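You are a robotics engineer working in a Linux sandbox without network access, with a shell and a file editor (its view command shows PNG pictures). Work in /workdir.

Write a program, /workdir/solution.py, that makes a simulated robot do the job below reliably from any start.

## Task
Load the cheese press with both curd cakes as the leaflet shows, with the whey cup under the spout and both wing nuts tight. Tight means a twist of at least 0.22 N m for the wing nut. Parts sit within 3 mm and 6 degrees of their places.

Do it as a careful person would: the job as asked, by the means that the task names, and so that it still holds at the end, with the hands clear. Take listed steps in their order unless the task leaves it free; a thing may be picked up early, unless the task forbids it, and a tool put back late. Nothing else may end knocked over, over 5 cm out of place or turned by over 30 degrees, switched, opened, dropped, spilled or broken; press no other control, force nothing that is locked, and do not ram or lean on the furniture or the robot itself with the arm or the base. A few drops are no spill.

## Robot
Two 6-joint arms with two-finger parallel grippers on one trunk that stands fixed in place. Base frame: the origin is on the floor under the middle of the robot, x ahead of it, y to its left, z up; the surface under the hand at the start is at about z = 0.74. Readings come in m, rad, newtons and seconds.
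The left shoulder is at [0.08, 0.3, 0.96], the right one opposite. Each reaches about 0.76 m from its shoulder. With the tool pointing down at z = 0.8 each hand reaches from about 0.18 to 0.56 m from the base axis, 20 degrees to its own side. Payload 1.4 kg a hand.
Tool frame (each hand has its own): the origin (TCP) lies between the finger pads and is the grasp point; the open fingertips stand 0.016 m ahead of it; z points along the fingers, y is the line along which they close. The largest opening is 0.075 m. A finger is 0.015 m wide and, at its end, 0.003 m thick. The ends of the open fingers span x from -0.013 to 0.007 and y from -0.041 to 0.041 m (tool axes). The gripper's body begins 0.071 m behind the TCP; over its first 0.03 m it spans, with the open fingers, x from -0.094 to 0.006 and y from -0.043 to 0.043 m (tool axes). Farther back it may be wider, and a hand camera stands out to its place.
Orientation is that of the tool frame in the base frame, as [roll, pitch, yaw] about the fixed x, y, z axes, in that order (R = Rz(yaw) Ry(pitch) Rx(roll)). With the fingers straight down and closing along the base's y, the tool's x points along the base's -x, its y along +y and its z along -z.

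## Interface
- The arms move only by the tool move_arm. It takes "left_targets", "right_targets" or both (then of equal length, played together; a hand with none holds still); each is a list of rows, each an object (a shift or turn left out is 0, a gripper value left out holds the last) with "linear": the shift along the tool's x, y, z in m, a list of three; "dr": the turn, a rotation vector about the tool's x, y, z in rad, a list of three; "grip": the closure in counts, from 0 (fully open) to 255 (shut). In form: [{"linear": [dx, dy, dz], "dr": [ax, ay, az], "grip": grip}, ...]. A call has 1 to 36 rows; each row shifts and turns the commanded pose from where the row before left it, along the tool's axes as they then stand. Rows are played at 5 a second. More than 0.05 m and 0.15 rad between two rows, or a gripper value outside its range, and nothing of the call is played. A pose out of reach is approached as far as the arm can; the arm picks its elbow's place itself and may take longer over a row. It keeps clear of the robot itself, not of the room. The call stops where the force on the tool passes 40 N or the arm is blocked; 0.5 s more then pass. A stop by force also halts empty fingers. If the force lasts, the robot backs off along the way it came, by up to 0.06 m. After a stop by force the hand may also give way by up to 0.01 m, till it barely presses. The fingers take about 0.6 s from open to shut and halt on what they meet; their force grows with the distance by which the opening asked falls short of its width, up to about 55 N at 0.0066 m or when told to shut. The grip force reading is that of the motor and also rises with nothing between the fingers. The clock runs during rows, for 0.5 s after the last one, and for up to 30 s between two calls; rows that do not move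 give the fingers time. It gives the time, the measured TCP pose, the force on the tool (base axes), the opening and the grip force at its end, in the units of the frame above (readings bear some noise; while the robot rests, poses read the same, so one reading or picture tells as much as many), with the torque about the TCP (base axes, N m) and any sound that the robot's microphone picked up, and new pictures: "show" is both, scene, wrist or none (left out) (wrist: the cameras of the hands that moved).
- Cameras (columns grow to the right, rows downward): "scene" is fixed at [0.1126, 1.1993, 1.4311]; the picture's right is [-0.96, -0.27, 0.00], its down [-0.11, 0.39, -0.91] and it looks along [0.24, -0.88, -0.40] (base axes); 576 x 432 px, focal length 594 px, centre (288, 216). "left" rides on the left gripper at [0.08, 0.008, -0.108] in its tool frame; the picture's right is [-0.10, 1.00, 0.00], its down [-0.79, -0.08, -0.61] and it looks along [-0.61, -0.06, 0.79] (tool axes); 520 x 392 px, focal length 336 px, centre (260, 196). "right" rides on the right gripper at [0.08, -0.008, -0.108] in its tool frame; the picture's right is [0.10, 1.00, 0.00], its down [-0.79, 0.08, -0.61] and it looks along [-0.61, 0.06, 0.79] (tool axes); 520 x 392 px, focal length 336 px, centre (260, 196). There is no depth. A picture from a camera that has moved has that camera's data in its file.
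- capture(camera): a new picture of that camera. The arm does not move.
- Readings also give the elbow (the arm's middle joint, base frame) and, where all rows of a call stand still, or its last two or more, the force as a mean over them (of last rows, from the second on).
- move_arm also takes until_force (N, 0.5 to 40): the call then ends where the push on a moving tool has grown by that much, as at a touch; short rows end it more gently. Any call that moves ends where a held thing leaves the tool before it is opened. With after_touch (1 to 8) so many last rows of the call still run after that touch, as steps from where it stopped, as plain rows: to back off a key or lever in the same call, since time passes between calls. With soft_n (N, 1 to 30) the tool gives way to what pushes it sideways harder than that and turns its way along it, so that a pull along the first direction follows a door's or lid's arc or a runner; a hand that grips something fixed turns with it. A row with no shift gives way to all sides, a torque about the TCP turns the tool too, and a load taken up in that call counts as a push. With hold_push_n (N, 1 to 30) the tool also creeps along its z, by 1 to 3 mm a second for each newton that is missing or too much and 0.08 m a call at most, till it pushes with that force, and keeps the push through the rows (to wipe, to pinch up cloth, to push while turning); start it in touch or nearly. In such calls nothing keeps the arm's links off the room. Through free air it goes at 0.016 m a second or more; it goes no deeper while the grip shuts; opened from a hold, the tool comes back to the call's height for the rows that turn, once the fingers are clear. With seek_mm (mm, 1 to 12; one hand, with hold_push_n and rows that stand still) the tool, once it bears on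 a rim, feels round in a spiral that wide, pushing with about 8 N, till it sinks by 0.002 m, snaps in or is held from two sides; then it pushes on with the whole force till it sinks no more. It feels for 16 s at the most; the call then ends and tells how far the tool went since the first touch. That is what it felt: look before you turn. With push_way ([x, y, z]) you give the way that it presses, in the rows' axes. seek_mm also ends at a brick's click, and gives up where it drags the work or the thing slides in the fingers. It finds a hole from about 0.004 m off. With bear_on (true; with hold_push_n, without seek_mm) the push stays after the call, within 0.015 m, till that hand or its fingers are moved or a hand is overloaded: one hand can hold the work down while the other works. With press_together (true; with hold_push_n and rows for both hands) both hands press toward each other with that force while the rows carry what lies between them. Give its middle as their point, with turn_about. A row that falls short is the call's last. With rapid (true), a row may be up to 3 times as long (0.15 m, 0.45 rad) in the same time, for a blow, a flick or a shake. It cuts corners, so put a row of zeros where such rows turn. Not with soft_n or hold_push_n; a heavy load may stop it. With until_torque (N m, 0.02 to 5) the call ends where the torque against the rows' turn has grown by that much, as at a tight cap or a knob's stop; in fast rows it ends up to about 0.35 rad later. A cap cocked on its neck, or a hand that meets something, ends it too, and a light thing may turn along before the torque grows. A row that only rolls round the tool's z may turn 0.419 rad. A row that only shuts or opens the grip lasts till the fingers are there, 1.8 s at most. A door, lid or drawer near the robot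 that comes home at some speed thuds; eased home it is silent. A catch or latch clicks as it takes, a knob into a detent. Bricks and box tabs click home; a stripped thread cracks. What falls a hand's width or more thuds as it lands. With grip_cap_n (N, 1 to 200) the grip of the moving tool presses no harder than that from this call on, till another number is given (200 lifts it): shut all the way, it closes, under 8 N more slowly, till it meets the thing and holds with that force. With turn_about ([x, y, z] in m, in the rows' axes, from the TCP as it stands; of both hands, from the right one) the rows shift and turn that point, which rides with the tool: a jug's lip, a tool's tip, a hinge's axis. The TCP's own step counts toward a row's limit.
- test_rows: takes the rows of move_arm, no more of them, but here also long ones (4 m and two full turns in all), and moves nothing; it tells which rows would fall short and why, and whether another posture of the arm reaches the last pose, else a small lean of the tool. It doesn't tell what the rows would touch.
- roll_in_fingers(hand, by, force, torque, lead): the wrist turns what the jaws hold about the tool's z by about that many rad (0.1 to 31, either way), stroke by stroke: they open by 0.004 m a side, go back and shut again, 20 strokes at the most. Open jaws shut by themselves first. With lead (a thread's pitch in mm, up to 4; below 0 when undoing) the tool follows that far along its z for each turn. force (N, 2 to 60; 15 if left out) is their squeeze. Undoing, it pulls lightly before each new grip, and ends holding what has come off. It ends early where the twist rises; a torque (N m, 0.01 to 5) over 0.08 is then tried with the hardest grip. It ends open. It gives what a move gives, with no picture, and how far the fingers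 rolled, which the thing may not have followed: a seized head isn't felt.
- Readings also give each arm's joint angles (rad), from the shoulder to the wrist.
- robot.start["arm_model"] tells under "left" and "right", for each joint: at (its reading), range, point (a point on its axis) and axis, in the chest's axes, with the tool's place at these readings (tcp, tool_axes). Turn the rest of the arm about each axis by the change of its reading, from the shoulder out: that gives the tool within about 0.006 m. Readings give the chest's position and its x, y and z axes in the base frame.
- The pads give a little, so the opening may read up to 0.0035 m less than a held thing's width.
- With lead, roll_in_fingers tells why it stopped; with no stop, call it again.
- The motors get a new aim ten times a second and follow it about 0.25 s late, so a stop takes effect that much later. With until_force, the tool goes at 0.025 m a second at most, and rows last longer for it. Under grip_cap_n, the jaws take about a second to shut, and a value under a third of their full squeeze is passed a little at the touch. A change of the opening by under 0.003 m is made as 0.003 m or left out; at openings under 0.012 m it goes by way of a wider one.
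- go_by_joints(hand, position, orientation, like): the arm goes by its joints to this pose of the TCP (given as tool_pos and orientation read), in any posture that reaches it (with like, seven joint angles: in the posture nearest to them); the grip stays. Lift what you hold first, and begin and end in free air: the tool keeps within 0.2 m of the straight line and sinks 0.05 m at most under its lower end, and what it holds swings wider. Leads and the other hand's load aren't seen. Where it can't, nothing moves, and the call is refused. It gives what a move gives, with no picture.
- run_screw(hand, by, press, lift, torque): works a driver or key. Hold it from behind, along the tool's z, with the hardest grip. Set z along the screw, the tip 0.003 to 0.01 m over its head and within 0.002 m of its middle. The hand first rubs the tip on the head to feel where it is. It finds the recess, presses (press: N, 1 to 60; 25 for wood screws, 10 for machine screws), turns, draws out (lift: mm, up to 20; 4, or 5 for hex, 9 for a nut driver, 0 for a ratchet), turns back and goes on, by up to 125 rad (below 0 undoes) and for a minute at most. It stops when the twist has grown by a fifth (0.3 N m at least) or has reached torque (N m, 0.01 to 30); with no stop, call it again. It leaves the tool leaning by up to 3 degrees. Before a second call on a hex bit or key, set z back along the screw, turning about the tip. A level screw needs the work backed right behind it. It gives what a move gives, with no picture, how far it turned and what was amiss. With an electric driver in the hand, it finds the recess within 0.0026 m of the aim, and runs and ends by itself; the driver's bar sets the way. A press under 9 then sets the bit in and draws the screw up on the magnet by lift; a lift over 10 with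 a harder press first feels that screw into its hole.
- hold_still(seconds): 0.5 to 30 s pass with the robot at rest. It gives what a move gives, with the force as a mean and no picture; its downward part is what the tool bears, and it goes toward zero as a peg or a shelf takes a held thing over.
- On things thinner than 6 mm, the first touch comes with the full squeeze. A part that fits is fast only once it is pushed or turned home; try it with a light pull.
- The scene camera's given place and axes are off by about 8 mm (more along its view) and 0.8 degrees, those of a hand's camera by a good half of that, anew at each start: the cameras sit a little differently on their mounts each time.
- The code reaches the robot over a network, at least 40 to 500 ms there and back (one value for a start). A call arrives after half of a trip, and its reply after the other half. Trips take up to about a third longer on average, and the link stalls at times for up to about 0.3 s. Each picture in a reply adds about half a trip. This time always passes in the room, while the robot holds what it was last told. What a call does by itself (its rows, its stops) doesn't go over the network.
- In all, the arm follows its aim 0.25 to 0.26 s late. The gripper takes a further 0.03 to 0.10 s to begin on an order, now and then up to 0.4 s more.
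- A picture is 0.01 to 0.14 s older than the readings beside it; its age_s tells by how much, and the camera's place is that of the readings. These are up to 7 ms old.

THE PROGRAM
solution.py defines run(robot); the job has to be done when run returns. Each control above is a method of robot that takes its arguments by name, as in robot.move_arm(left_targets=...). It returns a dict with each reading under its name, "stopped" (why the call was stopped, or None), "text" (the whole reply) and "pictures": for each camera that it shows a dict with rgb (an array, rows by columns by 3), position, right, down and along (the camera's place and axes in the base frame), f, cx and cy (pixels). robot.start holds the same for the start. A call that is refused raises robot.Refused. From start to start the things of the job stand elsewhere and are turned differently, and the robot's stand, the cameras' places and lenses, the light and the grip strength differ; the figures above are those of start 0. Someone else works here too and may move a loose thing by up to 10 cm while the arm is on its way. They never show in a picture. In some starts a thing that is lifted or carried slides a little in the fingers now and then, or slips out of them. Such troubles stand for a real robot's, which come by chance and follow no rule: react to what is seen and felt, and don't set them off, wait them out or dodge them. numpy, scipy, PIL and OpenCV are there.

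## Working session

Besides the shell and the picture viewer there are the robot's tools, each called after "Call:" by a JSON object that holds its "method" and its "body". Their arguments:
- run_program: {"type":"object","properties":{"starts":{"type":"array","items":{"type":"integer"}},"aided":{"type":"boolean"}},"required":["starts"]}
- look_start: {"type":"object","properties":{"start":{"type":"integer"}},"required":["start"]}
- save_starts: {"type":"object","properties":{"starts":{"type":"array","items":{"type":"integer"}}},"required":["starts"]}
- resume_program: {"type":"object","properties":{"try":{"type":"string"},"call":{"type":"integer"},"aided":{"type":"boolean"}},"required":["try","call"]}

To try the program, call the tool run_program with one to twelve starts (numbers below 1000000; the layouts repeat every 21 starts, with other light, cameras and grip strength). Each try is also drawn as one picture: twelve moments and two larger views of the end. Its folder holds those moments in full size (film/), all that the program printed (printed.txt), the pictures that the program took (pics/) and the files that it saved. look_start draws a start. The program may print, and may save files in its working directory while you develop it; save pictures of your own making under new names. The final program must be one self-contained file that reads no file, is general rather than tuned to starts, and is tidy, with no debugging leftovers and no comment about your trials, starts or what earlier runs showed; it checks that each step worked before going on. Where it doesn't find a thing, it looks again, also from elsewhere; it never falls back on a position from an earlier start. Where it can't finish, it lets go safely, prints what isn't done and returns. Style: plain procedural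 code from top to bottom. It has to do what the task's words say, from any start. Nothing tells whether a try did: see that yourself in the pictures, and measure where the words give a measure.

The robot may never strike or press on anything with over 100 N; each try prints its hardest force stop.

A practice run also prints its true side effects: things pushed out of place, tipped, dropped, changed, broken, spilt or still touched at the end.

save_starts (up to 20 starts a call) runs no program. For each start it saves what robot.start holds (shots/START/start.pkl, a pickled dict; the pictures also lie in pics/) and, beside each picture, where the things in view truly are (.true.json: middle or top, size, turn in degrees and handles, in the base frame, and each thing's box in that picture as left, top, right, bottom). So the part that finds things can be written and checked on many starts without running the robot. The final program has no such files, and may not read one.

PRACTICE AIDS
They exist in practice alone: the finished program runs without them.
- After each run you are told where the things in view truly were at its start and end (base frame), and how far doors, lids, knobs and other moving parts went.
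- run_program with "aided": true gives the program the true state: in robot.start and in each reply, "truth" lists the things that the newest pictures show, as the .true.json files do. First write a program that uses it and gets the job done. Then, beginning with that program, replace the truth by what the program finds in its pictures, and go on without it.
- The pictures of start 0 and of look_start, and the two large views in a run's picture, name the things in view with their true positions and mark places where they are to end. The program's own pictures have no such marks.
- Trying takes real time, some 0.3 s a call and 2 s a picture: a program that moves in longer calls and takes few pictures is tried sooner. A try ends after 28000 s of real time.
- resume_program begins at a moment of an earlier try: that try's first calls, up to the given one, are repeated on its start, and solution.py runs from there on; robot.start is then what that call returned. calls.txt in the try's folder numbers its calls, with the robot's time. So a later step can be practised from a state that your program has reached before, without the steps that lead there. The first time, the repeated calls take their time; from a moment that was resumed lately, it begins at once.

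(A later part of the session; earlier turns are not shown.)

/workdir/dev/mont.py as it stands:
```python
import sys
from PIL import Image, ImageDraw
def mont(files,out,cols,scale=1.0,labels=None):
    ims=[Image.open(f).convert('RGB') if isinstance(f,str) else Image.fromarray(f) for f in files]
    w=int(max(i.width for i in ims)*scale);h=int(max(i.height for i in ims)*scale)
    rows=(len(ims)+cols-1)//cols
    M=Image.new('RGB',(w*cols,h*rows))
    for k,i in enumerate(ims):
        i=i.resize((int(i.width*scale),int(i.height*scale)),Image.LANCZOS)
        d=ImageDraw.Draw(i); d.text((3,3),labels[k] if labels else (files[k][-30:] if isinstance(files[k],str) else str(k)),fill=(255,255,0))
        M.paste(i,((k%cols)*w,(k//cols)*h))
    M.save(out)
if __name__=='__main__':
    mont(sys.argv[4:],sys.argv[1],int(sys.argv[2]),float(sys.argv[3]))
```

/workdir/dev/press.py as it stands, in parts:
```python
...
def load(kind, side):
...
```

```bash
cd /workdir; cat > dev/t.py <<'E'
from dv import *
L=pickle.load(open('/workdir/runs/037_start46/log.pkl','rb'))
for k in list(range(810,813))+list(range(823,829))+[834,835]:
    m,kw,r=L[k]
    rows=kw.get('left_targets',[])
    print(k,m,len(rows),np.round(r['left_joint angles'],3).tolist(),np.round(r['left_tool_pos'],4).tolist(),r['left_contact_force'],r['stopped'])
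    if k in(826,835):
        for row in rows: print('    ',np.round(row['linear'],4).tolist(),np.round(row['dr'],4).tolist())
        print(r['text'][:600])
E
python3 dev/t.py; cat dev/src/30_arm.py
```

```text
# ---------------------------------------------------------------- arm kinematics

# An arm's unknowns in the filter: joint offsets, sag under gravity, what these two leave over
# in the present posture, how the arm stands on the trunk, and how the camera sits on the hand.
OFFSET, SAG, PLAY, STAND, MOUNT = [slice(k, k + 6) for k in range(0, 30, 6)]
PLAY_SPREAD = np.array([1.5, 1.5, 1.8, 2.2, 2.2, 2.2]) / 1000
ARM_SPREAD = np.r_[10, 15, 15, 40, 25, 45, 0, 15, 15, 25, 30, 0, 1000 * PLAY_SPREAD,
                   4, 2.5, 2, 4, 9, 0, 4, 4, 6, 8, 8, 8] / 1000
ARM_USUAL = np.r_[[0] * 6, 0, 19, 5, 88, 0, 0, [0] * 10, -15, [0] * 7] / 1000

# A joint's aim has to lead its angle.  The lead is made of an offset, gravity, the pull of the
# cables, the load, friction, friction from gravity, and an offset and a friction of the posture.
DRIVE_USUAL = np.array([(0, 0, 0, 22, 7.5, 0, 0, 0), (0, -10, 0, 22, 5, 58, 0, 0), (0, 0, 0, 18, 8, 38, 0, 0),
                        (0, 0, 4, 50, 21, 25, 0, 0), (0, 0, 5, 70, 20, 20, 0, 0), (0, 0, 5.5, 70, 15, 0, 0, 0)]) / 1000
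DRIVE_SPREAD = np.array([(1, 0, 1, 6, 1.5, 0, 2, 1.5), (2, 8, 3, 8, 2, 8, 3, 2), (3, 10, 3, 7, 3, 10, 4.5, 2.5),
                         (2, 20, 4, 25, 3, 20, 4, 2.5), (1, 20, 3, 30, 3, 20, 1.5, 2), (1, 0, 3, 30, 3, 0, 2, 2)]) / 1000


def add_unknowns(spread):
    """Make room in the filter; returns the indices of the new unknowns."""
    first = len(world.cov)
    world.cov = np.pad(world.cov, (0, len(spread)))
    world.cov[first:, first:] = np.diag(np.square(spread))
    return np.arange(first, len(world.cov))


def make_arm(name, side):
    given = world.reading['arm_model'][name]
    chest = np.array(world.reading['chest position'])
    axes = unit(np.array(given['axis'])[JOINTS])
    points = np.array(given['point'])[JOINTS] + chest
    screws = np.zeros((6, 4, 4))
    screws[:, :3, :3] = [cross_matrix(axis) for axis in axes]
    screws[:, :3, 3] = np.cross(points, axes)
    along = unit(np.array([-0.6093, -0.0597 * side, 0.7907]))
    right = unit(np.array([-0.098 * side, 1, 0]))
    mount = frame((0.0808, 0.008 * side, -0.1082), turn_of(np.c_[right, np.cross(along, right), along]))
    at = np.array(given['at'])[JOINTS]
    return Record(
        name=name, side=side, base=points[0], axes=axes, points=points, screws=screws, at=at,
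        zero=frame(np.array(given['tcp']) + chest, turn_of(np.array(given['tool_axes']).T)),
        limits=np.array(given['range'])[JOINTS].T, mount=mount, errors=ARM_USUAL.copy(),
        index=add_unknowns(ARM_SPREAD), stand=np.eye(4), q=at, aim=at, astray=0, opening=OPEN, held=None,
        drive=DRIVE_USUAL.copy(), drive_cov=np.eye(8) * DRIVE_SPREAD[:, None] ** 2)


def other_than(arm):
    return world.arms[arm is world.arms[0]]


def chain(arm, q):
    """Tool pose at joint angles, and the tool's shift and turn for each joint."""
    angle = (q - arm.at)[..., None, None]
    links = np.eye(4) + np.sin(angle) * arm.screws + (1 - np.cos(angle)) * (arm.screws @ arm.screws)
    links[..., 0, :, :] = arm.stand @ links[..., 0, :, :]
    for joint in range(1, 6):
        links[..., joint, :, :] = links[..., joint - 1, :, :] @ links[..., joint, :, :]
    pose = links[..., 5, :, :] @ arm.zero
    axes = (links[..., :3, :3] @ arm.axes[..., None])[..., 0]
    points = (links[..., :3, :3] @ arm.points[..., None])[..., 0] + links[..., :3, 3]
    shifts = np.cross(axes, pose[..., None, :3, 3] - points)
    return pose, np.swapaxes(np.concatenate([shifts, axes], -1), -1, -2)


def gravity_levers(arm, q, point=(-0.044, 0, -0.12)):
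    pose, rates = chain(arm, q)
    middle = pose[..., :3, :3] @ point
    return -rates[..., 2, :] - np.cross(np.swapaxes(rates[..., 3:, :], -1, -2), middle[..., None, :])[..., 2]


def joint_errors(arm, q):
    return arm.errors[OFFSET] + arm.errors[SAG] * gravity_levers(arm, q) + arm.errors[PLAY]


def joints_of(arm):
    """The true joint angles, as far as they are known."""
    return arm.q + joint_errors(arm, arm.q)


def tool_of(arm):
    return chain(arm, joints_of(arm))[0]


def mount_of(arm):
    return arm.mount @ frame(*arm.errors[MOUNT].reshape(2, 3))


def tool_twists(arm):
    """How the tool shifts and turns, in its own axes, with each unknown of the filter."""
    pose, rates = chain(arm, joints_of(arm))
    rates = np.kron(np.eye(2), pose[:3, :3].T) @ rates
    twists = np.zeros((6, len(world.cov)))
    twists[:, arm.index[:STAND.stop]] = np.hstack([rates, rates * gravity_levers(arm, arm.q), rates,
                                                   adjoint(inv(pose) @ frame(arm.base))])
    return twists


def solve_joints(arm, poses, near=None):
    """Joint angles for tool poses, and how far each is from the nearest limit (< 0: no solution)."""
    poses = np.reshape(poses, (-1, 4, 4))
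    if near is None:
        wrist = carry(poses, np.array([[-0.044, 0, -0.166]]))[:, 0] - arm.base
        near = np.tile([0, 0.4, 1.5, 0.6, 1.57, 0], (len(poses), 1))
        near[:, 0] = np.arctan2(wrist[:, 1], wrist[:, 0]) * arm.axes[0, 2]
    q = np.broadcast_to(near, (len(poses), 6)).copy()
    low, high = arm.limits + np.outer((0.26, 0), np.eye(6)[2])
    weight = np.array([1, 1, 1, 0.25, 0.25, 0.25])
    for _ in range(25):
        now, rates = chain(arm, q)
        miss = np.c_[poses[:, :3, 3] - now[:, :3, 3], turn_of(poses @ np.swapaxes(now * (1, 1, 1, 0), 1, 2))] * weight
        if np.abs(miss).max() < 1e-5:
            break
        rates = rates * weight[:, None]
        across = np.swapaxes(rates, 1, 2)
        step = np.linalg.solve(across @ rates + 2e-5 * np.eye(6), across @ miss[..., None])[..., 0]
        q = np.clip(q + step / np.maximum(1, np.abs(step).max(1, keepdims=True) / 0.4), low, high)
    room = np.minimum(q - low - (0, 0, 0.1, 0, 0, 0), high - q).min(1) - 0.06
    return q, np.where(norm(miss, axis=1) < 3e-4, room, -1.0)


def take_reading(reading):
    """Note the joints and grips of a reply; a changed posture loosens what is known of the play."""
    world.reading = reading
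    for arm in world.arms:
        q = np.array(reading[arm.name + '_joint angles'])[JOINTS]
        change = np.abs(q - arm.q)
        kept = np.exp(-norm(change) - 0.15 * np.minimum(change / 0.004, 1) ** 2)
        play = arm.index[PLAY]
        world.cov[play] *= kept[:, None]
        world.cov[:, play] *= kept
        world.cov[play, play] += (1 - kept ** 2) * PLAY_SPREAD ** 2
        arm.errors[PLAY] *= kept
        arm.q, arm.opening = q, reading[arm.name + '_grip_width']


# ---------------------------------------------------------------- things

def all_of(kind):
    return [thing for thing in world.things if thing.kind == kind]


def known_things(apart_from):
    """The things whose places are known and which no hand holds."""
    return [thing for thing in world.things if thing is not apart_from and not thing.lost and not thing.holder]


def add_thing(kind, pose, spread):
    thing = Record(kind=kind, shape=SHAPES[kind], pose=pose, holder=None, index=add_unknowns(spread),
                   done=False, lost=False, unsure=False, share=None, source=pose[:3, 3], tried=[])
    world.things.append(thing)
    return thing


def reset_thing(thing, pose, spread, holder=None):
    """Forget what was known: the pose is in the holder's tool frame, or in the base frame."""
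    thing.pose, thing.holder = pose, holder
    world.cov[thing.index] = 0
    world.cov[:, thing.index] = 0
    world.cov[np.ix_(thing.index, thing.index)] = np.diag(np.square(spread)) if np.ndim(spread) == 1 else spread


def place_of(thing):
    return tool_of(thing.holder) @ thing.pose if thing.holder else thing.pose


def on_press(thing):
    return inv(world.press.pose) @ place_of(thing)


def middle_of(thing):
    return carry(place_of(thing), thing.shape.middle[None])[0]


def thing_twists(thing):
    twists = np.zeros((6, len(world.cov)))
    twists[:, thing.index] = np.eye(6)
    return twists + adjoint(inv(thing.pose)) @ tool_twists(thing.holder) if thing.holder else twists


def loosen(thing, spread, axes=np.eye(4)):
    """Allow for a thing having moved by about so much, along and about the axes of a frame in it."""
    moves = adjoint(axes) * spread
    world.cov[np.ix_(thing.index, thing.index)] += moves @ moves.T


def tie_to_press(thing, pose, spread):
    """Forget what was known of a thing but that it has this pose on the press, within so much."""
    change = np.eye(len(world.cov))
    change[thing.index] = adjoint(inv(pose)) @ thing_twists(world.press)
    thing.pose, world.cov = world.press.pose @ pose, change @ world.cov @ change.T
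    loosen(thing, spread)


def hand_over(thing, holder):
    """From now on the thing rides with this arm, or stands free."""
    twists, place = thing_twists(thing), place_of(thing)
    if thing.holder:
        thing.holder.held = None
    thing.holder, thing.pose, thing.shape = holder, place, SHAPES[thing.kind]
    if holder:
        holder.held, thing.pose = thing, inv(tool_of(holder)) @ place
        twists -= adjoint(inv(thing.pose)) @ tool_twists(holder)
    change = np.eye(len(world.cov))
    change[thing.index] = twists
    world.cov = change @ world.cov @ change.T


def hand_parts(opening):
    """The solids of a hand in its tool frame."""
    fingers = [(shape, frame((0, s * opening / 2, 0))) for shape, s in zip(FINGERS, SIDES)]
    return fingers + [(PALM, np.eye(4)), (CAMERA, np.eye(4))]


def correct(change):
    for arm in world.arms:
        arm.errors += change[arm.index]
        arm.stand = frame(arm.base) @ frame(*arm.errors[STAND].reshape(2, 3)) @ frame(-arm.base)
    for thing in world.things:
        thing.pose = thing.pose @ frame(*change[thing.index].reshape(2, 3))

Traceback (most recent call last):
  File "/workdir/dev/t.py", line 6, in <module>
    print(k,m,len(rows),np.round(r['left_joint angles'],3).tolist(),np.round(r['left_tool_pos'],4).tolist(),r['left_contact_force'],r['stopped'])
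                                 ~^^^^^^^^^^^^^^^^^^^^^
KeyError: 'left_joint angles'
```

```bash
cd /workdir; cat > dev/t.py <<'E'
from dv import *
L=pickle.load(open('/workdir/runs/037_start46/log.pkl','rb'))
for k in list(range(810,813))+list(range(822,829))+[834,835]:
    m,kw,r=L[k]
    if m=='capture': continue
    rows=kw.get('left_targets',[])
    print(k,m,len(rows),np.round(r['left_joint angles'],3).tolist(),np.round(r['left_tool_pos'],4).tolist(),r['left_contact_force'],r['stopped'])
    if k in(826,835):
        for row in rows: print('    ',np.round(row['linear'],4).tolist(),np.round(row['dr'],4).tolist())
        print(r['text'][:600])
E
python3 dev/t.py
```

```text
811 move_arm 16 [0.534, 0.422, 0.0, 2.014, -0.49, 2.492, 0.36] [0.5457, 0.1562, 0.9468] [-0.3, 1.5, -0.4] None
812 move_arm 5 [0.531, 0.422, 0.0, 2.014, -0.461, 2.485, 0.389] [0.5444, 0.1568, 0.9417] [-0.8, 0.9, -0.3] None
822 move_arm 3 [-0.017, 0.661, 0.0, 1.503, 0.44, 0.19, -1.051] [0.536, 0.1522, 0.9473] [-2.4, -2.4, -0.6] None
823 move_arm 21 [0.276, 0.363, 0.0, 1.71, 0.187, 1.511, 0.021] [0.5521, 0.1496, 0.9544] [-1.4, 0.3, -0.7] None
825 move_arm 21 [-0.017, 0.658, 0.0, 1.489, 0.466, 0.173, -1.052] [0.5342, 0.1507, 0.9538] [-3.2, -2.4, -0.5] None
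826 move_arm 5 [-0.016, 0.654, 0.0, 1.543, 0.375, 0.204, -0.997] [0.5343, 0.1516, 0.9409] [2.8, 2.0, -0.6] None
     [0.0026, -0.002, -0.0004] [-0.0219, 0.0026, -0.0083]
     [0.0062, -0.0017, 0.0033] [-0.0024, 0.0368, 0.0036]
     [-0.0, 0.0, 0.0] [-0.0, -0.0, 0.0]
     [-0.0, 0.0, 0.0] [-0.0, -0.0, 0.0]
     [-0.0036, 0.003, -0.0026] [-0.0034, -0.0199, 0.0074]
time: 1884.9
left_tool_pos: [0.5343, 0.1516, 0.9409]
left_orientation: [3.112, 1.399, 1.667]
left_contact_force: [2.8, 2.0, -0.6]
left_wrist_torque: [0.02, 0.02, -0.04]
left_grip_width: 0.06
left_grasp_force: 0.1
left_joint angles: [-0.016, 0.654, 0.0, 1.543, 0.375, 0.204, -0.997]
left_elbow: [0.2411, 0.303, 1.17]
right_tool_pos: [0.354, -0.3227, 0.9766]
right_orientation: [-3.12, 0.249, 3.039]
right_contact_force: [0.4, -0.4, -0.5]
right_wrist_torque: [0.02, 0.01, 0.0]
right_grip_width: 0.0596
right_grasp_force: 0.0
right_joint angles: [-0.065, 0.024, 0.0, 1.801, 1.068, 1.6, 0.037]
right_elbo
827 move_arm 3 [-0.016, 0.654, 0.0, 1.543, 0.377, 0.204, -0.998] [0.5342, 0.1516, 0.9409] [2.3, 0.7, -0.6] None
828 move_arm 10 [-0.12, 0.674, 0.0, 1.442, 0.724, 0.159, -1.278] [0.5309, 0.1983, 0.9514] [0.4, 0.1, -0.2] None
834 move_arm 21 [-0.021, 0.663, 0.0, 1.484, 0.431, 0.171, -1.03] [0.5391, 0.1525, 0.9547] [-1.1, -0.2, 0.1] None
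835 move_arm 5 [-0.019, 0.66, 0.0, 1.534, 0.374, 0.197, -0.991] [0.5358, 0.153, 0.9414] [2.1, 0.4, 0.0] None
     [0.0006, 0.0012, -0.0001] [-0.027, 0.0011, -0.0024]
     [0.0075, -0.0071, 0.0042] [0.0087, 0.0361, -0.0127]
     [0.0, 0.0, 0.0] [0.0, -0.0, 0.0]
     [0.0, 0.0, 0.0] [0.0, -0.0, 0.0]
     [-0.0035, 0.003, -0.0027] [-0.0034, -0.0199, 0.0075]
time: 1907.0
left_tool_pos: [0.5358, 0.153, 0.9414]
left_orientation: [3.119, 1.405, 1.675]
left_contact_force: [2.1, 0.4, 0.0]
left_wrist_torque: [-0.01, 0.02, 0.0]
left_grip_width: 0.06
left_grasp_force: 0.0
left_joint angles: [-0.019, 0.66, 0.0, 1.534, 0.374, 0.197, -0.991]
left_elbow: [0.2418, 0.3031, 1.1689]
right_tool_pos: [0.354, -0.3227, 0.9766]
right_orientation: [-3.12, 0.249, 3.039]
right_contact_force: [0.7, 0.4, -0.3]
right_wrist_torque: [0.02, 0.0, 0.0]
right_grip_width: 0.0596
right_grasp_force: 0.0
right_joint angles: [-0.065, 0.024, 0.0, 1.801, 1.068, 1.6, 0.037]
right_elbow: 
```

```bash
cd /workdir; grep -n -A28 "CHECKPOINT 08" runs/037_start109/trace.txt | cut -c1-220; cat dev/src/80_handle.py
```

```text
182:[283 t=540 w=730] CHECKPOINT 08
183-[283 t=540 w=731]  TAKE bar r 4.4 w32 l35 h-1 bar est [ 511.6 -351.1  748. ] yaw -1.1 tilt 0.0 | true [ 505. -359.  748.] yaw -2.0 tilt 0
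184-[284 t=542 w=732]  grip (0.052000000000000005,) -> 0.0518 0.1
185-[286 t=548 w=737]  look r bar1.00 nut0.79
186-[288 t=550 w=740]  look r bar0.00 nut0.94 nut0.78
187-[288 t=550 w=740]  TROUBLE the bar is not where it was < insist load_bar fetch take sight
188-[289 t=552 w=741]  grip (0.075,) -> 0.0747 0.0
189-[291 t=555 w=744]  LOOSEN bar
190-[291 t=555 w=744]  look r bar0.85 nut0.81
191-[291 t=555 w=745]  FOUND bar est [ 511.9 -332.5  748. ] yaw -1.2 tilt 0.0 | true [ 561. -342.  748.] yaw -2.0 tilt 0
192-[291 t=555 w=746]  TAKE bar r 4.9 w32 l30 h-1 bar est [ 511.9 -332.5  748. ] yaw -1.2 tilt 0.0 | true [ 561. -342.  748.] yaw -2.0 tilt 0
193-[292 t=557 w=747]  grip (0.052000000000000005,) -> 0.0518 0.0
194-[294 t=560 w=749]  look r pre0.85 bar0.75 nut0.76
195-[296 t=562 w=753]  look r bar0.00 nut0.97 nut0.78
196-[296 t=562 w=753]  TROUBLE the bar is not where it was < insist load_bar fetch take sight
197-[297 t=564 w=754]  grip (0.075,) -> 0.0747 0.0
198-[299 t=567 w=757]  look r pre1.00 bar0.85 nut0.82
199-[299 t=567 w=757]  FOUND bar est [ 512.8 -331.9  748.1] yaw -1.2 tilt 0.0 | true [ 561. -342.  748.] yaw -2.0 tilt 0
200-[299 t=567 w=759]  TAKE bar r 5.3 w32 l35 h-1 bar est [ 512.8 -331.9  748.1] yaw -1.2 tilt 0.0 | true [ 561. -342.  748.] yaw -2.0 tilt 0
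201-[300 t=569 w=760]  grip (0.052000000000000005,) -> 0.0518 0.1
202-[302 t=572 w=763]  look r pre0.82 bar0.74 nut0.86
203-[304 t=575 w=766]  look r boa0.72 bar0.00 nut0.00
204-[304 t=575 w=767]  TROUBLE the bar is not where it was < insist load_bar fetch take sight
205-[305 t=577 w=768]  grip (0.075,) -> 0.0747 0.0
206-[307 t=579 w=770]  look r bar0.85 nut0.94
207-[307 t=579 w=770]  FOUND bar est [ 513.2 -331.8  747.9] yaw -1.2 tilt 0.0 | true [ 561. -342.  748.] yaw -2.0 tilt 0
208-[307 t=579 w=771]  TAKE bar r 5.9 w32 l30 h-1 bar est [ 513.2 -331.8  747.9] yaw -1.2 tilt 0.0 | true [ 561. -342.  748.] yaw -2.0 tilt 0
209-[308 t=582 w=772]  grip (0.052000000000000005,) -> 0.0518 0.0
210-[310 t=584 w=775]  look r pre0.93 bar0.76 nut0.81
# ---------------------------------------------------------------- taking and putting

LEVEL = (1, 1, 0.5, 0.025, 0.025, 0.002)
SQUARE = (1, 1, 0.5, 0.04, 0.04, 0.06)
GRIPPED = np.array([0.0004, 0.001, 0.0004, 0.008, 0.02, 0.008])
RELEASED = np.array([0.0008, 0.0008, 0.0015, 0.02, 0.02, 0.01])
ASKEW = np.array([0.002, 0.002, 0.002, 0.05, 0.05, 0.03])
ASIDE = np.array([(0, 0, 0), (0, 0, 0), (1, 0, 0), (-1, 0, 0), (0, 1, 0), (0, -1, 0), (2, 0, 0), (-2, 0, 0)])


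def loose_things():
    return [thing for thing in world.things if thing.kind in HOLDS and not thing.done and not thing.holder]


def shut_on(arm, thing, way):
    if way.squeeze:
        set_grip(arm, way.width - 0.001, way.force)
    set_grip(arm, 0, way.force)
    if abs(arm.opening - way.width + max(way.squeeze, 0.001)) > 0.004:
        raise Trouble(f'the fingers missed the {thing.kind}')
    hand_over(thing, arm)
    arm.way = way
    refresh_drive(arm, slice(3, 4), 0)
    thing.pose = shifted(thing.pose, (0, -carry(thing.pose, way.point[None])[0, 1], 0))
    loosen(thing, GRIPPED, inv(thing.pose))
    if way.squeeze:
        thing.shape = squeezed(thing.shape, thing.pose[1, :3], arm.opening / way.width)


def sinking(arm, pose):
    """How a pose that rides on the tool, and the joints, move for each metre that the shoulder alone lowers it."""
    tool, rates = chain(arm, joints_of(arm))
    rate = rates[:3, 1] + np.cross(rates[3:, 1], pose[:3, 3] - tool[:3, 3])
    return rate / -rate[2], np.eye(6)[1] / -rate[2]


def way_out(arm, pose):
    """The straight way to a pose higher up or, where that is out of reach, as long a lift by the shoulder."""
    try:
        return straight(arm, pose)
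    except Trouble:
        return [joints_of(arm) - sinking(arm, tool_of(arm))[1] * norm((pose - tool_of(arm))[:3, 3])]


def rise(arm, by):
    """Lift straight up, also under a load that is heavier than thought."""
    goal = shifted(tool_of(arm), by * UP)
    for _ in range(4):
        follow(arm, way_out(arm, goal), 0.012)
        if (goal - tool_of(arm))[2, 3] < 0.005:
            return
    raise Trouble(f'the {arm.name} arm does not come up')


def draw_back(arm, by=BACK):
    follow(arm, way_out(arm, backed(tool_of(arm), by)), 0.012, free=False)


def take(plan):
    """Close in on a thing in steps, measuring it at each, and lift it."""
    arm, thing = plan.arm, plan.thing
    if np.isinf(plan.cost):
        raise Trouble(f'there is no way to take the {thing.kind}')
    rest(other_than(arm))
    set_grip(arm, plan.way.opening)
    grip = thing.pose @ plan.grip
    thing.tried.append(grip)
    travel(arm, reachable(arm, [shifted(backed(grip, back), up * UP) for back in (0.10, 0.07, BACK) for up in (0.04, 0.02, 0)]))
    view = sight(arm, thing)
    for other in loose_things():
        if other.share == 0 and norm((other.pose - grip)[:2, 3]) < 0.25:
            spot(other, [view], 0.12, 0.72)
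    travel(arm, backed(thing.pose @ plan.grip, BACK))
    sight(arm, thing)
    if np.isinf(grip_costs(arm, thing, thing.pose, plan.grip[None], 0.025, plan.way.opening, 0.002)[0]):
        raise Trouble(f'there is no room to take the {thing.kind} that way')
    follow(arm, straight(arm, shifted(thing.pose @ plan.grip, 0.004 * UP)), 0.012)
    sight(arm, thing)
    settle(arm, thing.pose @ plan.grip @ frame(PAD), frame(PAD), 0.001, (1, 1, 1, 0.04, 0.04, 0.04), 5)
    shut_on(arm, thing, plan.way)
    thing.source, thing.tried = place_of(thing)[:3, 3], []
    rise(arm, 0.025)
    sight(arm, thing)


def let_go(arm, height):
    """Open the fingers round a thing that then stands at this height, and draw them back."""
    thing = arm.held
    set_grip(arm, arm.way.width + 0.010)
    hand_over(thing, None)
    loosen(thing, RELEASED)
    thing.pose = shifted(thing.pose, (height - thing.pose[2, 3]) * UP)
    draw_back(arm)


def set_down(thing, place):
    arm = thing.holder
    travel(arm, shifted(place, 0.02 * UP) @ inv(thing.pose))
    look(arm)
    settle(arm, shifted(place, 0.01 * UP), thing.pose, 0.002, LEVEL, 2)
    follow(arm, straight(arm, shifted(place, -0.002 * UP) @ inv(thing.pose)), 0.004, free=False)
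    let_go(arm, place[2, 3])
    thing.source = place[:3, 3]
    if tilt_of(place) > TIPS_BACK:
        loosen(thing, TUMBLED)
    elif tilt_of(place) > 0.02:
        reset_thing(thing, upright(*thing.pose[:2, 3], TABLE, yaw_of(thing.pose)), STANDING)
    look(arm, thing)
    thing.lost = not thing.share
    if thing.lost:
        find_again(thing)
    check_ends(thing)


def rod_frame(side, height, yaw=0.0):
    return world.press.pose @ upright(0, side * ROD_Y, height, yaw)


def watch_rod(arm, side):
    """Hold the camera near the top of a rod."""
    top = rod_frame(side, ROD_TOP)[:3, 3]
    travel(arm, reachable(arm, [leaning(top + (-away * np.cos(heading), -away * np.sin(heading), 0.05), heading, lean)
                                for heading in -arm.side * np.radians([70, 60, 50, 40]) for lean in (0.6, 0.75)
                                for away in (0.06, 0.09, 0.12)]))


def seat_in(base, place, mouth, until, within, play=0.002, tilt=0.09, front=0.0, turns=ANY, rod=0):
    """A seat by its place on a base.  Its mouth is so high, a part is let go so high, has to be
    lined up within so much and may show so much play and tilt.  It may have to come in from
    the front, or go over a rod, which the other hand's camera then watches."""
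    return Record(base=base, place=place, mouth=mouth, until=until, within=within, play=play, tilt=tilt, front=front,
                  turns=turns, rod=rod, lowest=max(until, 0), rise=mouth - max(until, 0) + 0.015)


def open_seats(kind):
    """The empty seats for a kind of part, by their side of the press."""
    press, placed, seats = world.press, world.placed, {}
    if kind == 'cup':
        seats[0] = seat_in(press, (CUP_X, 0, PLATE), 0.0065, -0.004, 0.0006)
    if kind == 'pan':
        seats[0] = seat_in(press, (0, 0, BED), 0.008, -0.004, 0.0007, play=0.0007, tilt=0.04, front=0.065, turns=(0,))
    for side in SIDES:
        if kind == 'mould' and ('pan', 0) in placed:
            seats[side] = seat_in(placed['pan', 0], (0, side * MOULD_Y, 0.004), 0.004, -0.004, 0.0006, play=0.001, tilt=0.055)
        if kind == 'cake' and ('mould', side) in placed:
            seats[side] = seat_in(placed['mould', side], (0, 0, 0.0035), 0.0665, 0.0405, 0.001, play=0.004)
        if kind == 'follower' and ('cake', side) in placed:
            seats[side] = seat_in(placed['mould', side], (0, 0, 0.049), 0.021, 0.001, 0.0008)
        if kind == 'nut':
            seats[side] = seat_in(press, (0, side * ROD_Y, THREAD_START), ROD_TOP - THREAD_START, -0.004, 0.0005,
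                                  turns=ANY[::2], rod=side)
    return {side: seat for side, seat in seats.items() if (kind, side) not in placed}


def over_seat(seat, height, turn=0.0):
    return upright(*carry(seat.base.pose, seat.place + height * UP[None])[0], yaw_of(seat.base.pose) + turn)


def line_up(thing, seat, turn, aside):
    """Hold a thing just over the mouth of its seat."""
    arm, weights = thing.holder, SQUARE if len(seat.turns) == 1 else LEVEL
    for _ in range(5):
        if seat.rod:
            look(other_than(arm), thing)
        sight(arm, thing, seat.base)
        goal = shifted(over_seat(seat, seat.mouth, turn), aside - 0.0025 * sinking(arm, place_of(thing))[0])
        if settle(arm, goal, thing.pose, seat.within, weights, 0) and norm((place_of(thing) - goal)[:2, 3]) < 1.3 * seat.within:
            return
        settle(arm, goal, thing.pose, 0.8 * seat.within, weights, 4)


def sits_in(thing, seat):
    miss = inv(over_seat(seat, 0)) @ thing.pose
    turned = abs(yaw_of(miss)) if len(seat.turns) == 1 else 0
    near = max(norm(miss[:2, 3]), abs(miss[2, 3])) < 0.003 + seat.play
    return near and tilt_of(miss) < seat.tilt and turned < 0.09 and not thing.lost


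def check_seat(arm, thing, seat):
    """Make sure that a thing sits where it belongs, if need be from other sides."""
    look(arm, thing, seat.base)
    for aside in (0, 0.4, -0.4):
        if not thing.share or not sits_in(thing, seat):
            loosen(thing, ASKEW * (abs(aside) + 0.2))
            travel(arm, overlook(arm, thing.pose[:3, 3] + thing.shape.high[2] * UP, aside, 0.2))
            look(arm, thing, seat.base)
    thing.lost, thing.source = not thing.share, thing.pose[:3, 3]
    check_ends(thing)
    if not sits_in(thing, seat):
        raise Trouble(f'the {thing.kind} does not sit in its place')


def sink(thing, seat, turn, aside):
    """Lower a lined-up thing, into a deep seat first only a little; tells whether it went in."""
    arm = thing.holder

    def height():
        return (place_of(thing) - over_seat(seat, 0))[2, 3]

    deep = [(seat.mouth - 0.007, seat.mouth - 0.003), (seat.until, seat.mouth - 0.012)]
    for depth, enough in deep if seat.mouth - seat.lowest > 0.012 else [(seat.until, seat.mouth / 2)]:
        start = min(height(), seat.mouth - 0.002)
        entered = joints_of(arm) + sinking(arm, place_of(thing))[1] * (height() - start)
        depths = np.linspace(start, depth, int(abs(start - depth) / 0.012) + 2)[1:]
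        path = through(arm, [shifted(over_seat(seat, level, turn), aside) @ inv(thing.pose) for level in depths], entered)
        follow(arm, [entered, *path], 0.004, free=False)
        look(arm)
        if height() > enough:
            rise(arm, max(seat.mouth + 0.006 - height(), 0.008))
            return False
    return True


def put(thing, seat):
    """Lower a held thing into its seat and let go."""
    arm = thing.holder
    turn = best_turn(thing, over_seat(seat, seat.lowest), seat.rise, seat.turns)

    def at(height, short=0.0):
        return over_seat(seat, height, turn) @ frame((-short, 0, 0))

    travel(arm, at(seat.mouth + 0.015, seat.front) @ inv(thing.pose))
    if seat.front:
        sight(arm, thing, seat.base)
        settle(arm, at(seat.mouth + 0.015, seat.front), thing.pose, 0.002, SQUARE, 3)
        follow(arm, straight(arm, at(seat.mouth + 0.012) @ inv(thing.pose)), 0.012)
    if seat.rod:
        watch_rod(other_than(arm), seat.rod)
    for aside in 1.5 * seat.within * ASIDE:
        line_up(thing, seat, turn, aside)
        if sink(thing, seat, turn, aside):
            let_go(arm, at(0)[2, 3])
            return check_seat(arm, thing, seat)
    raise Trouble(f'the {thing.kind} does not go into its seat')
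```

```bash
cd /workdir; cat dev/src/40_vision.py dev/src/45_search.py
```

```text
# ---------------------------------------------------------------- fitting models to pictures

MISFIT = np.diag(np.square([0.00015] * 3 + [0.001] * 3))
SLIPPED = np.array([0.004, 0.0005, 0.004, 0.03, 0.1, 0.03])
NUDGED = np.array([0.005, 0.005, 0.0015, 0, 0, 0.08])
WAYS = 8
SWELL = 0.8  # pixels by which blur may widen or narrow a whole outline


def as_bytes(shares):
    return np.round(255 * np.array(shares)).astype(np.uint8)


def make_view(arm, picture):
    """A picture with maps of its edges in eight directions: sharp, wider and widest."""
    rgb = np.asarray(picture['rgb'], np.float32)
    soft = cv2.GaussianBlur(rgb, (0, 0), 0.9)
    gain = 17.5 / (45 + cv2.blur(rgb.mean(2), (7, 7)))[..., None]
    gx, gy = gain * cv2.Sobel(soft, -1, 1, 0), gain * cv2.Sobel(soft, -1, 0, 1)
    xx, xy, yy = [(a * b).sum(2) for a, b in ((gx, gx), (gx, gy), (gy, gy))]
    maps = [[], [], []]
    for angle in np.arange(WAYS) * np.pi / WAYS:
        lead = float(np.cos(2 * angle)) * (xx - yy) + float(2 * np.sin(2 * angle)) * xy
        edge = np.maximum(lead / np.sqrt(xx + yy + 4) - 0.5, 0)
        edge /= edge + 5
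        for level, size in zip(maps, (1, 3, 7)):
            level.append(cv2.GaussianBlur(cv2.dilate(edge, np.ones((size, size))), (0, 0), 0.3 + 0.35 * size))
    warm = np.clip((np.log((soft[..., 0] + 8) / (soft[..., 2] + 8)) - 0.15) / 0.25, 0, 1)
    white = np.clip((soft.min(2) / np.percentile(soft.min(2), 70) - 1) / 0.5, 0, 1) * (1 - warm)
    return Record(arm=arm, q=arm.q, opening=arm.opening, image=cv2.GaussianBlur(rgb, (0, 0), 0.6),
                  maps=as_bytes(maps), colours=dict(warm=as_bytes(warm), cold=as_bytes(1 - warm), white=as_bytes(white)),
                  focal=picture['f'], centre=np.array([picture['cx'], picture['cy']]) - 0.5,
                  size=np.array(rgb.shape[1::-1]))


def camera_of(view):
    return chain(view.arm, view.q + joint_errors(view.arm, view.q))[0] @ mount_of(view.arm)


def project(view, points):
    return view.focal * points[..., :2] / np.maximum(points[..., 2:], 0.02) + view.centre


def in_picture(view, pixels, border):
    return ((pixels > border) & (pixels < view.size - 1 - border)).all(-1)


def image_edges(view, seen, points, ways):
    """Pixels and normals of edge points, and how the pixels move with the pose."""
    nudges = np.eye(6)[:, None] * 1e-6
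    pixels = project(view, carry(seen, points))
    tangent = unit(project(view, carry(seen, points + 1e-5 * ways)) - pixels)
    moved = project(view, carry(seen, points + nudges[..., :3] + np.cross(nudges[..., 3:], points)))
    return pixels, tangent[:, ::-1] * (-1, 1), np.moveaxis(moved - pixels, 0, 2) / 1e-6


def blockers(view, apart_from, fresh=True):
    """All solids that may hide something, in the camera's frame, with a margin for each."""
    from_base = inv(camera_of(view))
    found = [(t.shape, from_base @ place_of(t), 0.0005) for t in world.things if t is not apart_from and not t.lost]
    for arm in world.arms:
        if arm is view.arm:
            found += [(shape, inv(mount_of(arm)) @ at, 0.001) for shape, at in hand_parts(view.opening)[:3]]
        elif fresh:
            found += [(shape, from_base @ tool_of(arm) @ at, 0.003) for shape, at in hand_parts(arm.opening)]
    return found


def visible_edges(view, shape, seen, others, whole=False):
    """Edge points of a shape that show in the view, or would in a boundless one, a few pixels apart."""
    eye = inv(seen)[:3, 3]
    points, ways = outline(shape, eye)
    ahead = carry(seen, points)
    pixels = project(view, ahead)
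    length = norm(project(view, carry(seen, points + 0.001 * ways)) - pixels, axis=1)
    keep = np.diff(np.floor(np.cumsum(length) / 4), prepend=0) > 0
    keep &= whole | (ahead[:, 2] > 0.04) & in_picture(view, pixels, 4)
    keep[keep] = ~covered(shape, points[keep], eye, -0.0001)
    for other, at, margin in others:
        keep[keep] = ~covered(other, carry(inv(at), ahead[keep]), inv(at)[:3, 3], margin)
    return points[keep], ways[keep]


def way_index(normals):
    return np.round(np.arctan2(normals[:, 1], normals[:, 0]) * WAYS / np.pi).astype(int) % WAYS


def edge_worth(pixels, normals):
    """Edges that lie on top of each other in the picture count only once."""
    one, other = np.nonzero(cdist(pixels, pixels) < 8)
    apart = pixels[one] - pixels[other]
    across = (apart * normals[one]).sum(1)
    return np.minimum(1.6 / np.bincount(one, np.exp(-across ** 2 / 4 - (apart ** 2).sum(1) / 12.5)), 1)


def search_pose(view, pixels, normals, rates, worth, prior):
    """Coarse fit: draw poses from the prior and close in on those whose edges meet the picture's."""
    chosen = np.searchsorted(np.cumsum(worth), np.linspace(0, 0.999 * worth.sum(), min(len(pixels), 160)))
    pixels, way, rates = pixels[chosen], way_index(normals[chosen]), rates[chosen]
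    values, vectors = np.linalg.eigh(prior)
    rates = rates @ (vectors * np.sqrt(np.maximum(values, 0)))
    random = np.random.default_rng(0)
    draws = 1.3 * random.normal(size=(2500, 6))
    for _ in range(6):
        scatter = np.sqrt(np.mean(np.var(draws[:100] @ rates.reshape(-1, 6).T, axis=0)))
        at = np.clip(np.round(pixels + np.tensordot(draws, rates, (1, 2))), 0, view.size - 1).astype(int)
        score = view.maps[int(scatter > 2.5) + int(scatter > 7), way, at[..., 1], at[..., 0]].mean(1) / 255
        best = draws[np.argsort(0.004 * (draws ** 2).sum(1) - score)[:30]]
        draws = np.vstack([best[random.integers(0, 30, 700)], best])
        draws[:700] += 0.6 * random.normal(size=(700, 30)) @ (best - best.mean(0)) / np.sqrt(30)
    return vectors * np.sqrt(np.maximum(values, 0)) @ best[:5].mean(0)


def find_edges(view, pixels, normals, reach, gleam):
    """How far along its normal each point is from an edge, and how clear that edge is.
    On gleaming parts, thin bright lines count as edges too."""
    steps = np.arange(-reach - 2, reach + 2.1, 0.5)
    strip = 0
    for aside in (-1.3, 0, 1.3):
        at = pixels[:, None] + steps[:, None] * normals[:, None] + aside * normals[:, None, ::-1] * (1, -1)
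        strip = strip + cv2.remap(view.image, at.astype(np.float32), None, cv2.INTER_CUBIC,
                                  borderMode=cv2.BORDER_REPLICATE) / 3
    ridge = np.maximum(2 * strip[:, 2:-2] - strip[:, 4:] - strip[:, :-4], 0)
    slope = np.hypot(norm(strip[:, 3:-1] - strip[:, 1:-3], axis=2), gleam * norm(ridge, axis=2))
    slope *= 140 / (45 + strip.mean((1, 2)))[:, None]
    before, here, after = slope[:, :-2], slope[:, 1:-1], slope[:, 2:]
    clear = np.where((here >= before) & (here > after) & (here > 3), here / (here + 12), 0)
    offset = steps[3:-3] + 0.25 * (before - after) / np.minimum(before - 2 * here + after, -1e-6)
    best = (clear * np.exp(-2 * (steps[3:-3] / reach) ** 2)).argmax(1)[:, None]
    offset, clear = [np.take_along_axis(a, best, 1)[:, 0] for a in (offset, clear)]
    return np.where(clear > 0, offset, 0), clear


def fit_edges(view, shape, seen, prior, others, edges=None):
    """Fit the pose of a shape, or of given edges, in the camera's frame; None if too little is in view."""
    def posed(x):
        return seen @ frame(x[:3], x[3:])

    x = np.zeros(6)
    for stage, reach in enumerate((0, 4, 3, 2.5, 2, 2)):
        if stage in (0, 1, 3):
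            points, ways = edges or visible_edges(view, shape, posed(x), others)
            if len(points) < 12:
                return None
        pixels, normals, rates = image_edges(view, posed(x), points, ways)
        across = np.einsum('ni,nij->nj', normals, rates)
        if stage in (0, 1, 3):
            worth = edge_worth(pixels, normals)
        if stage == 0:
            if np.mean(across @ prior * across) * 6 > 1.5:
                x = search_pose(view, pixels, normals, rates, worth, prior)
            continue
        offset, clear = find_edges(view, pixels, normals, reach, shape.gleam)
        wanted, miss = offset + across @ x, offset
        outward = np.sign(((pixels - pixels.mean(0)) * normals).sum(1))
        for _ in range(4):
            weight = worth * clear / (1 + (miss * 4 / reach) ** 2) ** 2
            swell = weight * outward / (weight.sum() + SWELL ** -2)
            weighted = across.T * weight - np.outer(across.T * weight @ outward, swell)
            info, pull = weighted @ across, weighted @ wanted
            x = prior @ np.linalg.solve(np.eye(6) + info @ prior, pull)
            miss = wanted - across @ x
            miss -= outward * (swell @ miss)
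    return Record(info=info, pull=pull, x=x, pose=posed(x), count=worth.sum(),
                  share=np.average(np.minimum(2 * clear, 1) * (np.abs(miss) < 1), weights=worth),
                  surprise=np.sqrt(max(x @ (pull - info @ x), 0)))


def camera_twists(arm, seen, twists):
    """How the pose of something in a camera's frame changes with each unknown."""
    camera = adjoint(inv(mount_of(arm))) @ tool_twists(arm)
    camera[:, arm.index[MOUNT]] += np.eye(6)
    return twists - adjoint(inv(seen)) @ camera


def learn(fit, twists, misfit=MISFIT):
    """Kalman update from a fit."""
    spread = twists @ world.cov
    gain = spread.T @ inv(np.eye(6) + fit.info @ (spread @ twists.T + misfit))
    world.cov -= gain @ fit.info @ spread
    world.cov = (world.cov + world.cov.T) / 2
    correct(gain @ fit.pull)


def align(view):
    """Fit the press and all that sits on it as one body, which shows if the arm is farther off than usual.
    False if they are in view and do not fit."""
    press, from_base = world.press, inv(camera_of(view))
    points, ways = [], []
    for thing in [press] + [thing for thing in world.things if thing.done and thing.kind != 'nut']:
        edges = visible_edges(view, thing.shape, from_base @ thing.pose, blockers(view, thing))
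        points.append(carry(inv(press.pose) @ thing.pose, edges[0]))
        ways.append(edges[1] @ (inv(press.pose) @ thing.pose)[:3, :3].T)
    edges = np.vstack(points), np.vstack(ways)
    if len(edges[0]) < 80:
        return True
    seen, play = from_base @ press.pose, view.arm.index[PLAY]
    twists = camera_twists(view.arm, seen, thing_twists(press))
    prior, wider = twists @ world.cov @ twists.T + MISFIT, twists[:, play] * PLAY_SPREAD
    fits = {more: fit_edges(view, press.shape, seen, prior + more * wider @ wider.T, [], edges) for more in (0, 3, 16)}
    more = max(fits, key=lambda more: fits[more].share - 0.018 * np.sqrt(more) - 0.02 * max(fits[more].surprise, 3))
    if fits[more].share < 0.55 or fits[more].surprise > 4:
        return False
    world.cov[play, play] += more * PLAY_SPREAD ** 2
    learn(fits[more], twists, 4 * MISFIT)
    return True


def measure(view, thing, least=0.65, heeded=False):
    """Update the filter from one thing in a view; gives the share of its edges that was found.
    A heeded thing that fits badly where it should be is tried again as if it had shifted."""
    seen = inv(camera_of(view)) @ place_of(thing)
    twists = camera_twists(view.arm, seen, thing_twists(thing))
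    prior, others = twists @ world.cov @ twists.T + MISFIT, blockers(view, thing)
    fit = fit_edges(view, thing.shape, seen, prior, others)
    if fit is None:
        return None
    if heeded and thing.kind != 'press' and fit.count > 30:
        spread, axes = (SLIPPED, inv(thing.pose)) if thing.holder else (NUDGED, frame(turn=-turn_of(thing.pose)))
        moves = adjoint(axes) * spread
        again = fit_edges(view, thing.shape, seen, prior + moves @ moves.T, others) if fit.share < 0.7 else None
        if again and again.share > max(least + 0.08, fit.share + 0.15):
            loosen(thing, spread, axes)
            fit = again
        elif fit.surprise > 4 and fit.share > least + 0.05:
            loosen(thing, spread / 4, axes)
            fit.surprise /= 2
    if fit.share < least or fit.surprise > (6 if heeded else 4):
        return 0.0 if fit.count > 30 and fit.share < 0.5 else None
    learn(fit, twists)
    return fit.share


def measure_fingers(view):
    """The camera's mount follows from where the open fingers show."""
    arm = view.arm
    lines = [line * (1, s, 1) + (0, s * view.opening / 2, 0) for s in SIDES for line in (FINGER_EDGE[1:], FINGER_BACK)]
    shape = model(block(np.eye(4, 3) * 0.001, lines))
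    seen = inv(mount_of(arm))
    twists = camera_twists(arm, seen, tool_twists(arm))
    fit = fit_edges(view, shape, seen, twists @ world.cov @ twists.T + MISFIT, [])
    if fit is None or fit.share < 0.45:
        return False
    learn(fit, twists)
    return True


# ---------------------------------------------------------------- searching the table

CELL = 0.003
PLAN = np.stack(np.meshgrid(np.arange(0.15, 0.78, CELL), np.arange(-0.7, 0.7, CELL), indexing='ij'), -1)


def rectangle(x, y, z):
    return np.array([(x, y, z), (-x, y, z), (-x, -y, z), (x, -y, z), (x, y, z)])


def pattern(lines, colour, spots, period=0.0):
    """What marks a part from above: level edges, spots of a colour, and its turn of symmetry."""
    points, ways = along_lines(lines, sum(norm(np.diff(line, axis=0), axis=1).sum() for line in lines) / 48)
    return Record(points=points, ways=ways, colour=colour, spots=np.array(spots, float), period=period)


PATTERNS = dict(
    press=pattern([rectangle(0.058, 0.1245, BED), rectangle(0.124, 0.1343, PLATE)[1:3],
                   circle(CUP_X, 0, 0.028, 0.0165)], 'warm', rectangle(0.04, 0.08, BED), np.pi / 2),
    board=pattern([rectangle(0.085, 0.045, 0.012)], 'warm', rectangle(0.078, 0.038, 0.012), np.pi),
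    cake=pattern([circle(0, 0, 0.0245, 0.044)], 'white', circle(0, 0, 0.016, 0.045, 6)),
    mould=pattern([circle(0, 0, 0.0285, 0.070)], 'cold', circle(0, 0, 0.02, 0.070, 6)),
    follower=pattern([circle(0, 0, 0.026, 0.0115), circle(0, 0, 0.011, 0.054)], 'warm',
                     np.vstack([circle(0, 0, 0.02, 0.0115, 5), circle(0, 0, 0.006, 0.054, 3)])),
    bar=pattern([rectangle(0.12, 0.016, 0.016)], 'warm', [(x, 0.008, 0.016) for x in np.linspace(-0.113, 0.113, 7)], np.pi),
    pan=pattern([rectangle(0.0422, 0.0815, 0.018), *[circle(0, s * MOULD_Y, 0.032, 0.005) for s in SIDES],
                 *[np.array([(-0.074, s * 0.01, 0.011), (-0.043, s * 0.01, 0.011)]) for s in SIDES]],
                'cold', rectangle(0.03, 0.06, 0.005), 2 * np.pi),
    cup=pattern([circle(0, 0, 0.0215, 0.044)], 'cold', circle(0, 0, 0.014, 0.044, 6)),
    nut=pattern([circle(0, 0, 0.009, 0.012), rectangle(0.02, 0.002, 0.018)], 'warm',
                [(x, 0, 0.012) for x in (-0.016, -0.009, 0.009, 0.016)], np.pi))
STANDING = np.array([0.004, 0.004, 0.0001, 0.0005, 0.0005, 0.06])
ROUGH = np.array([0.004, 0.004, 0.002, 0.008, 0.008, 0.04])


def plan_layers(views, height, colour):
    """Edges in eight directions and a colour, as the views show them on a level plane."""
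    sums = np.zeros((WAYS + 2, *PLAN.shape[:2]), np.float32)
    cells = np.dstack([PLAN, np.full(PLAN.shape[:2], height)])
    for view in views:
        ahead = carry(inv(camera_of(view)), cells)
        pixels = project(view, ahead)
        shown = (ahead[..., 2] > 0.06) & in_picture(view, pixels, 3) & (ahead[..., 2] < 0.6)
        for shape, at in hand_parts(view.opening)[:3]:
            to_part = inv(at) @ mount_of(view.arm)
            low = shown & (pixels[..., 1] > 0.28 * view.size[1])
            shown[low] = ~covered(shape, carry(to_part, ahead[low]), to_part[:3, 3], 0.0015)
        column, row = np.round(pixels[shown]).astype(int).T
        by_x, by_y = [rate[shown] for rate in np.gradient(pixels, axis=(0, 1))]
        weight = np.minimum(np.abs(by_x[:, 0] * by_y[:, 1] - by_x[:, 1] * by_y[:, 0]) / 10, 1)
        for way, angle in enumerate(np.arange(WAYS) * np.pi / WAYS):
            tangent = by_x * np.cos(angle) + by_y * np.sin(angle)
            sums[way][shown] += weight / 255 * view.maps[1, way_index(tangent[:, ::-1] * (-1, 1)), row, column]
        sums[WAYS][shown] += weight / 255 * view.colours[colour][row, column]
        sums[-1][shown] += weight
    sums[:WAYS] += 0.005
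    sums[WAYS] += 0.02
    return np.pad(sums[:-1] / (sums[-1] + 0.04), ((0, 0), (64, 64), (64, 64)))


def likely_places(views, kind, floor, allowed):
    """The places where the pattern of a part matches best."""
    marks = PATTERNS[kind]
    layers = {z: plan_layers(views, floor + z, marks.colour)
              for z in set(np.r_[marks.points[:, 2], marks.spots[:, 2]].round(4))}

    def mean_at(points, channels):
        total = 0
        for (i, j), z, channel in zip(np.round(points[:, :2] / CELL).astype(int) + 64, points[:, 2].round(4), channels):
            total = total + layers[z][channel, i:i + PLAN.shape[0], j:j + PLAN.shape[1]]
        return total / len(points)

    count = int(marks.period * norm(marks.points[:, :2], axis=1).max() / 0.005) + 1
    yaws = (np.arange(count) - count // 2) * marks.period / count
    best, best_yaw = np.zeros(PLAN.shape[:2]), np.zeros(PLAN.shape[:2])
    for yaw in yaws:
        turned = upright(0, 0, 0, yaw)
        score = (mean_at(carry(turned, marks.points), way_index(carry(turned, marks.ways)))
                 * mean_at(carry(turned, marks.spots), [WAYS] * len(marks.spots)) * allowed)
        best_yaw[score > best] = yaw
        best = np.maximum(best, score)
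    places = []
    for _ in range(7):
        cell = np.unravel_index(best.argmax(), best.shape)
        if best[cell] > 0.06:
            places.append((best[cell], upright(*PLAN[cell], floor, best_yaw[cell])))
        best[norm(PLAN - PLAN[cell], axis=2) < 0.012] = 0
    return places


def judge_place(views, kind, pose, spread, apart_from):
    """Fit the whole model at a likely place; gives how well it matches and the better pose."""
    prior, fits = np.diag(np.square(spread)), []
    for view in sorted(views, key=lambda view: norm(camera_of(view)[:3, 3] - pose[:3, 3])):
        seen = inv(camera_of(view)) @ pose
        if seen[2, 3] > 0.05 and len(fits) < 4:
            fit = fit_edges(view, SHAPES[kind], seen, prior, blockers(view, apart_from, False))
            if fit:
                fits.append((fit, camera_of(view) @ fit.pose))
    if not fits:
        return 0.0, pose
    weights = np.array([fit.count for fit, _ in fits])
    share = weights @ [fit.share for fit, _ in fits] / (weights.sum() + 12)
    return share, max(fits, key=lambda pair: pair[0].count * pair[0].share)[1]


def search(views, kind, floor=TABLE, within=2.0, slack=1.0, apart_from=None):
    """Places of a kind of part where nothing else is known to stand, the clearest first.
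    A thing that is missed is sought within some way of where it was."""
    allowed = np.ones(PLAN.shape[:2], np.float32)
    if apart_from:
        allowed *= norm(PLAN - place_of(apart_from)[:2, 3], axis=2) < within
    cells = np.c_[PLAN.reshape(-1, 2), np.full(allowed.size, floor + 0.004)]
    for thing in known_things(apart_from):
        local, margin = carry(inv(thing.pose), cells), (0.006, 0.006, 0)
        inside = ((local > thing.shape.low - margin) & (local < thing.shape.high + margin)).all(1)
        allowed[inside.reshape(allowed.shape)] = 0
    found = []
    for score, pose in likely_places(views, kind, floor, allowed):
        share, pose = judge_place(views, kind, pose, slack * ROUGH, apart_from)
        found.append(Record(share=share, pose=upright(*pose[:2, 3], floor, yaw_of(pose)), score=score * share))
    return sorted(found, key=lambda place: -place.score)
```

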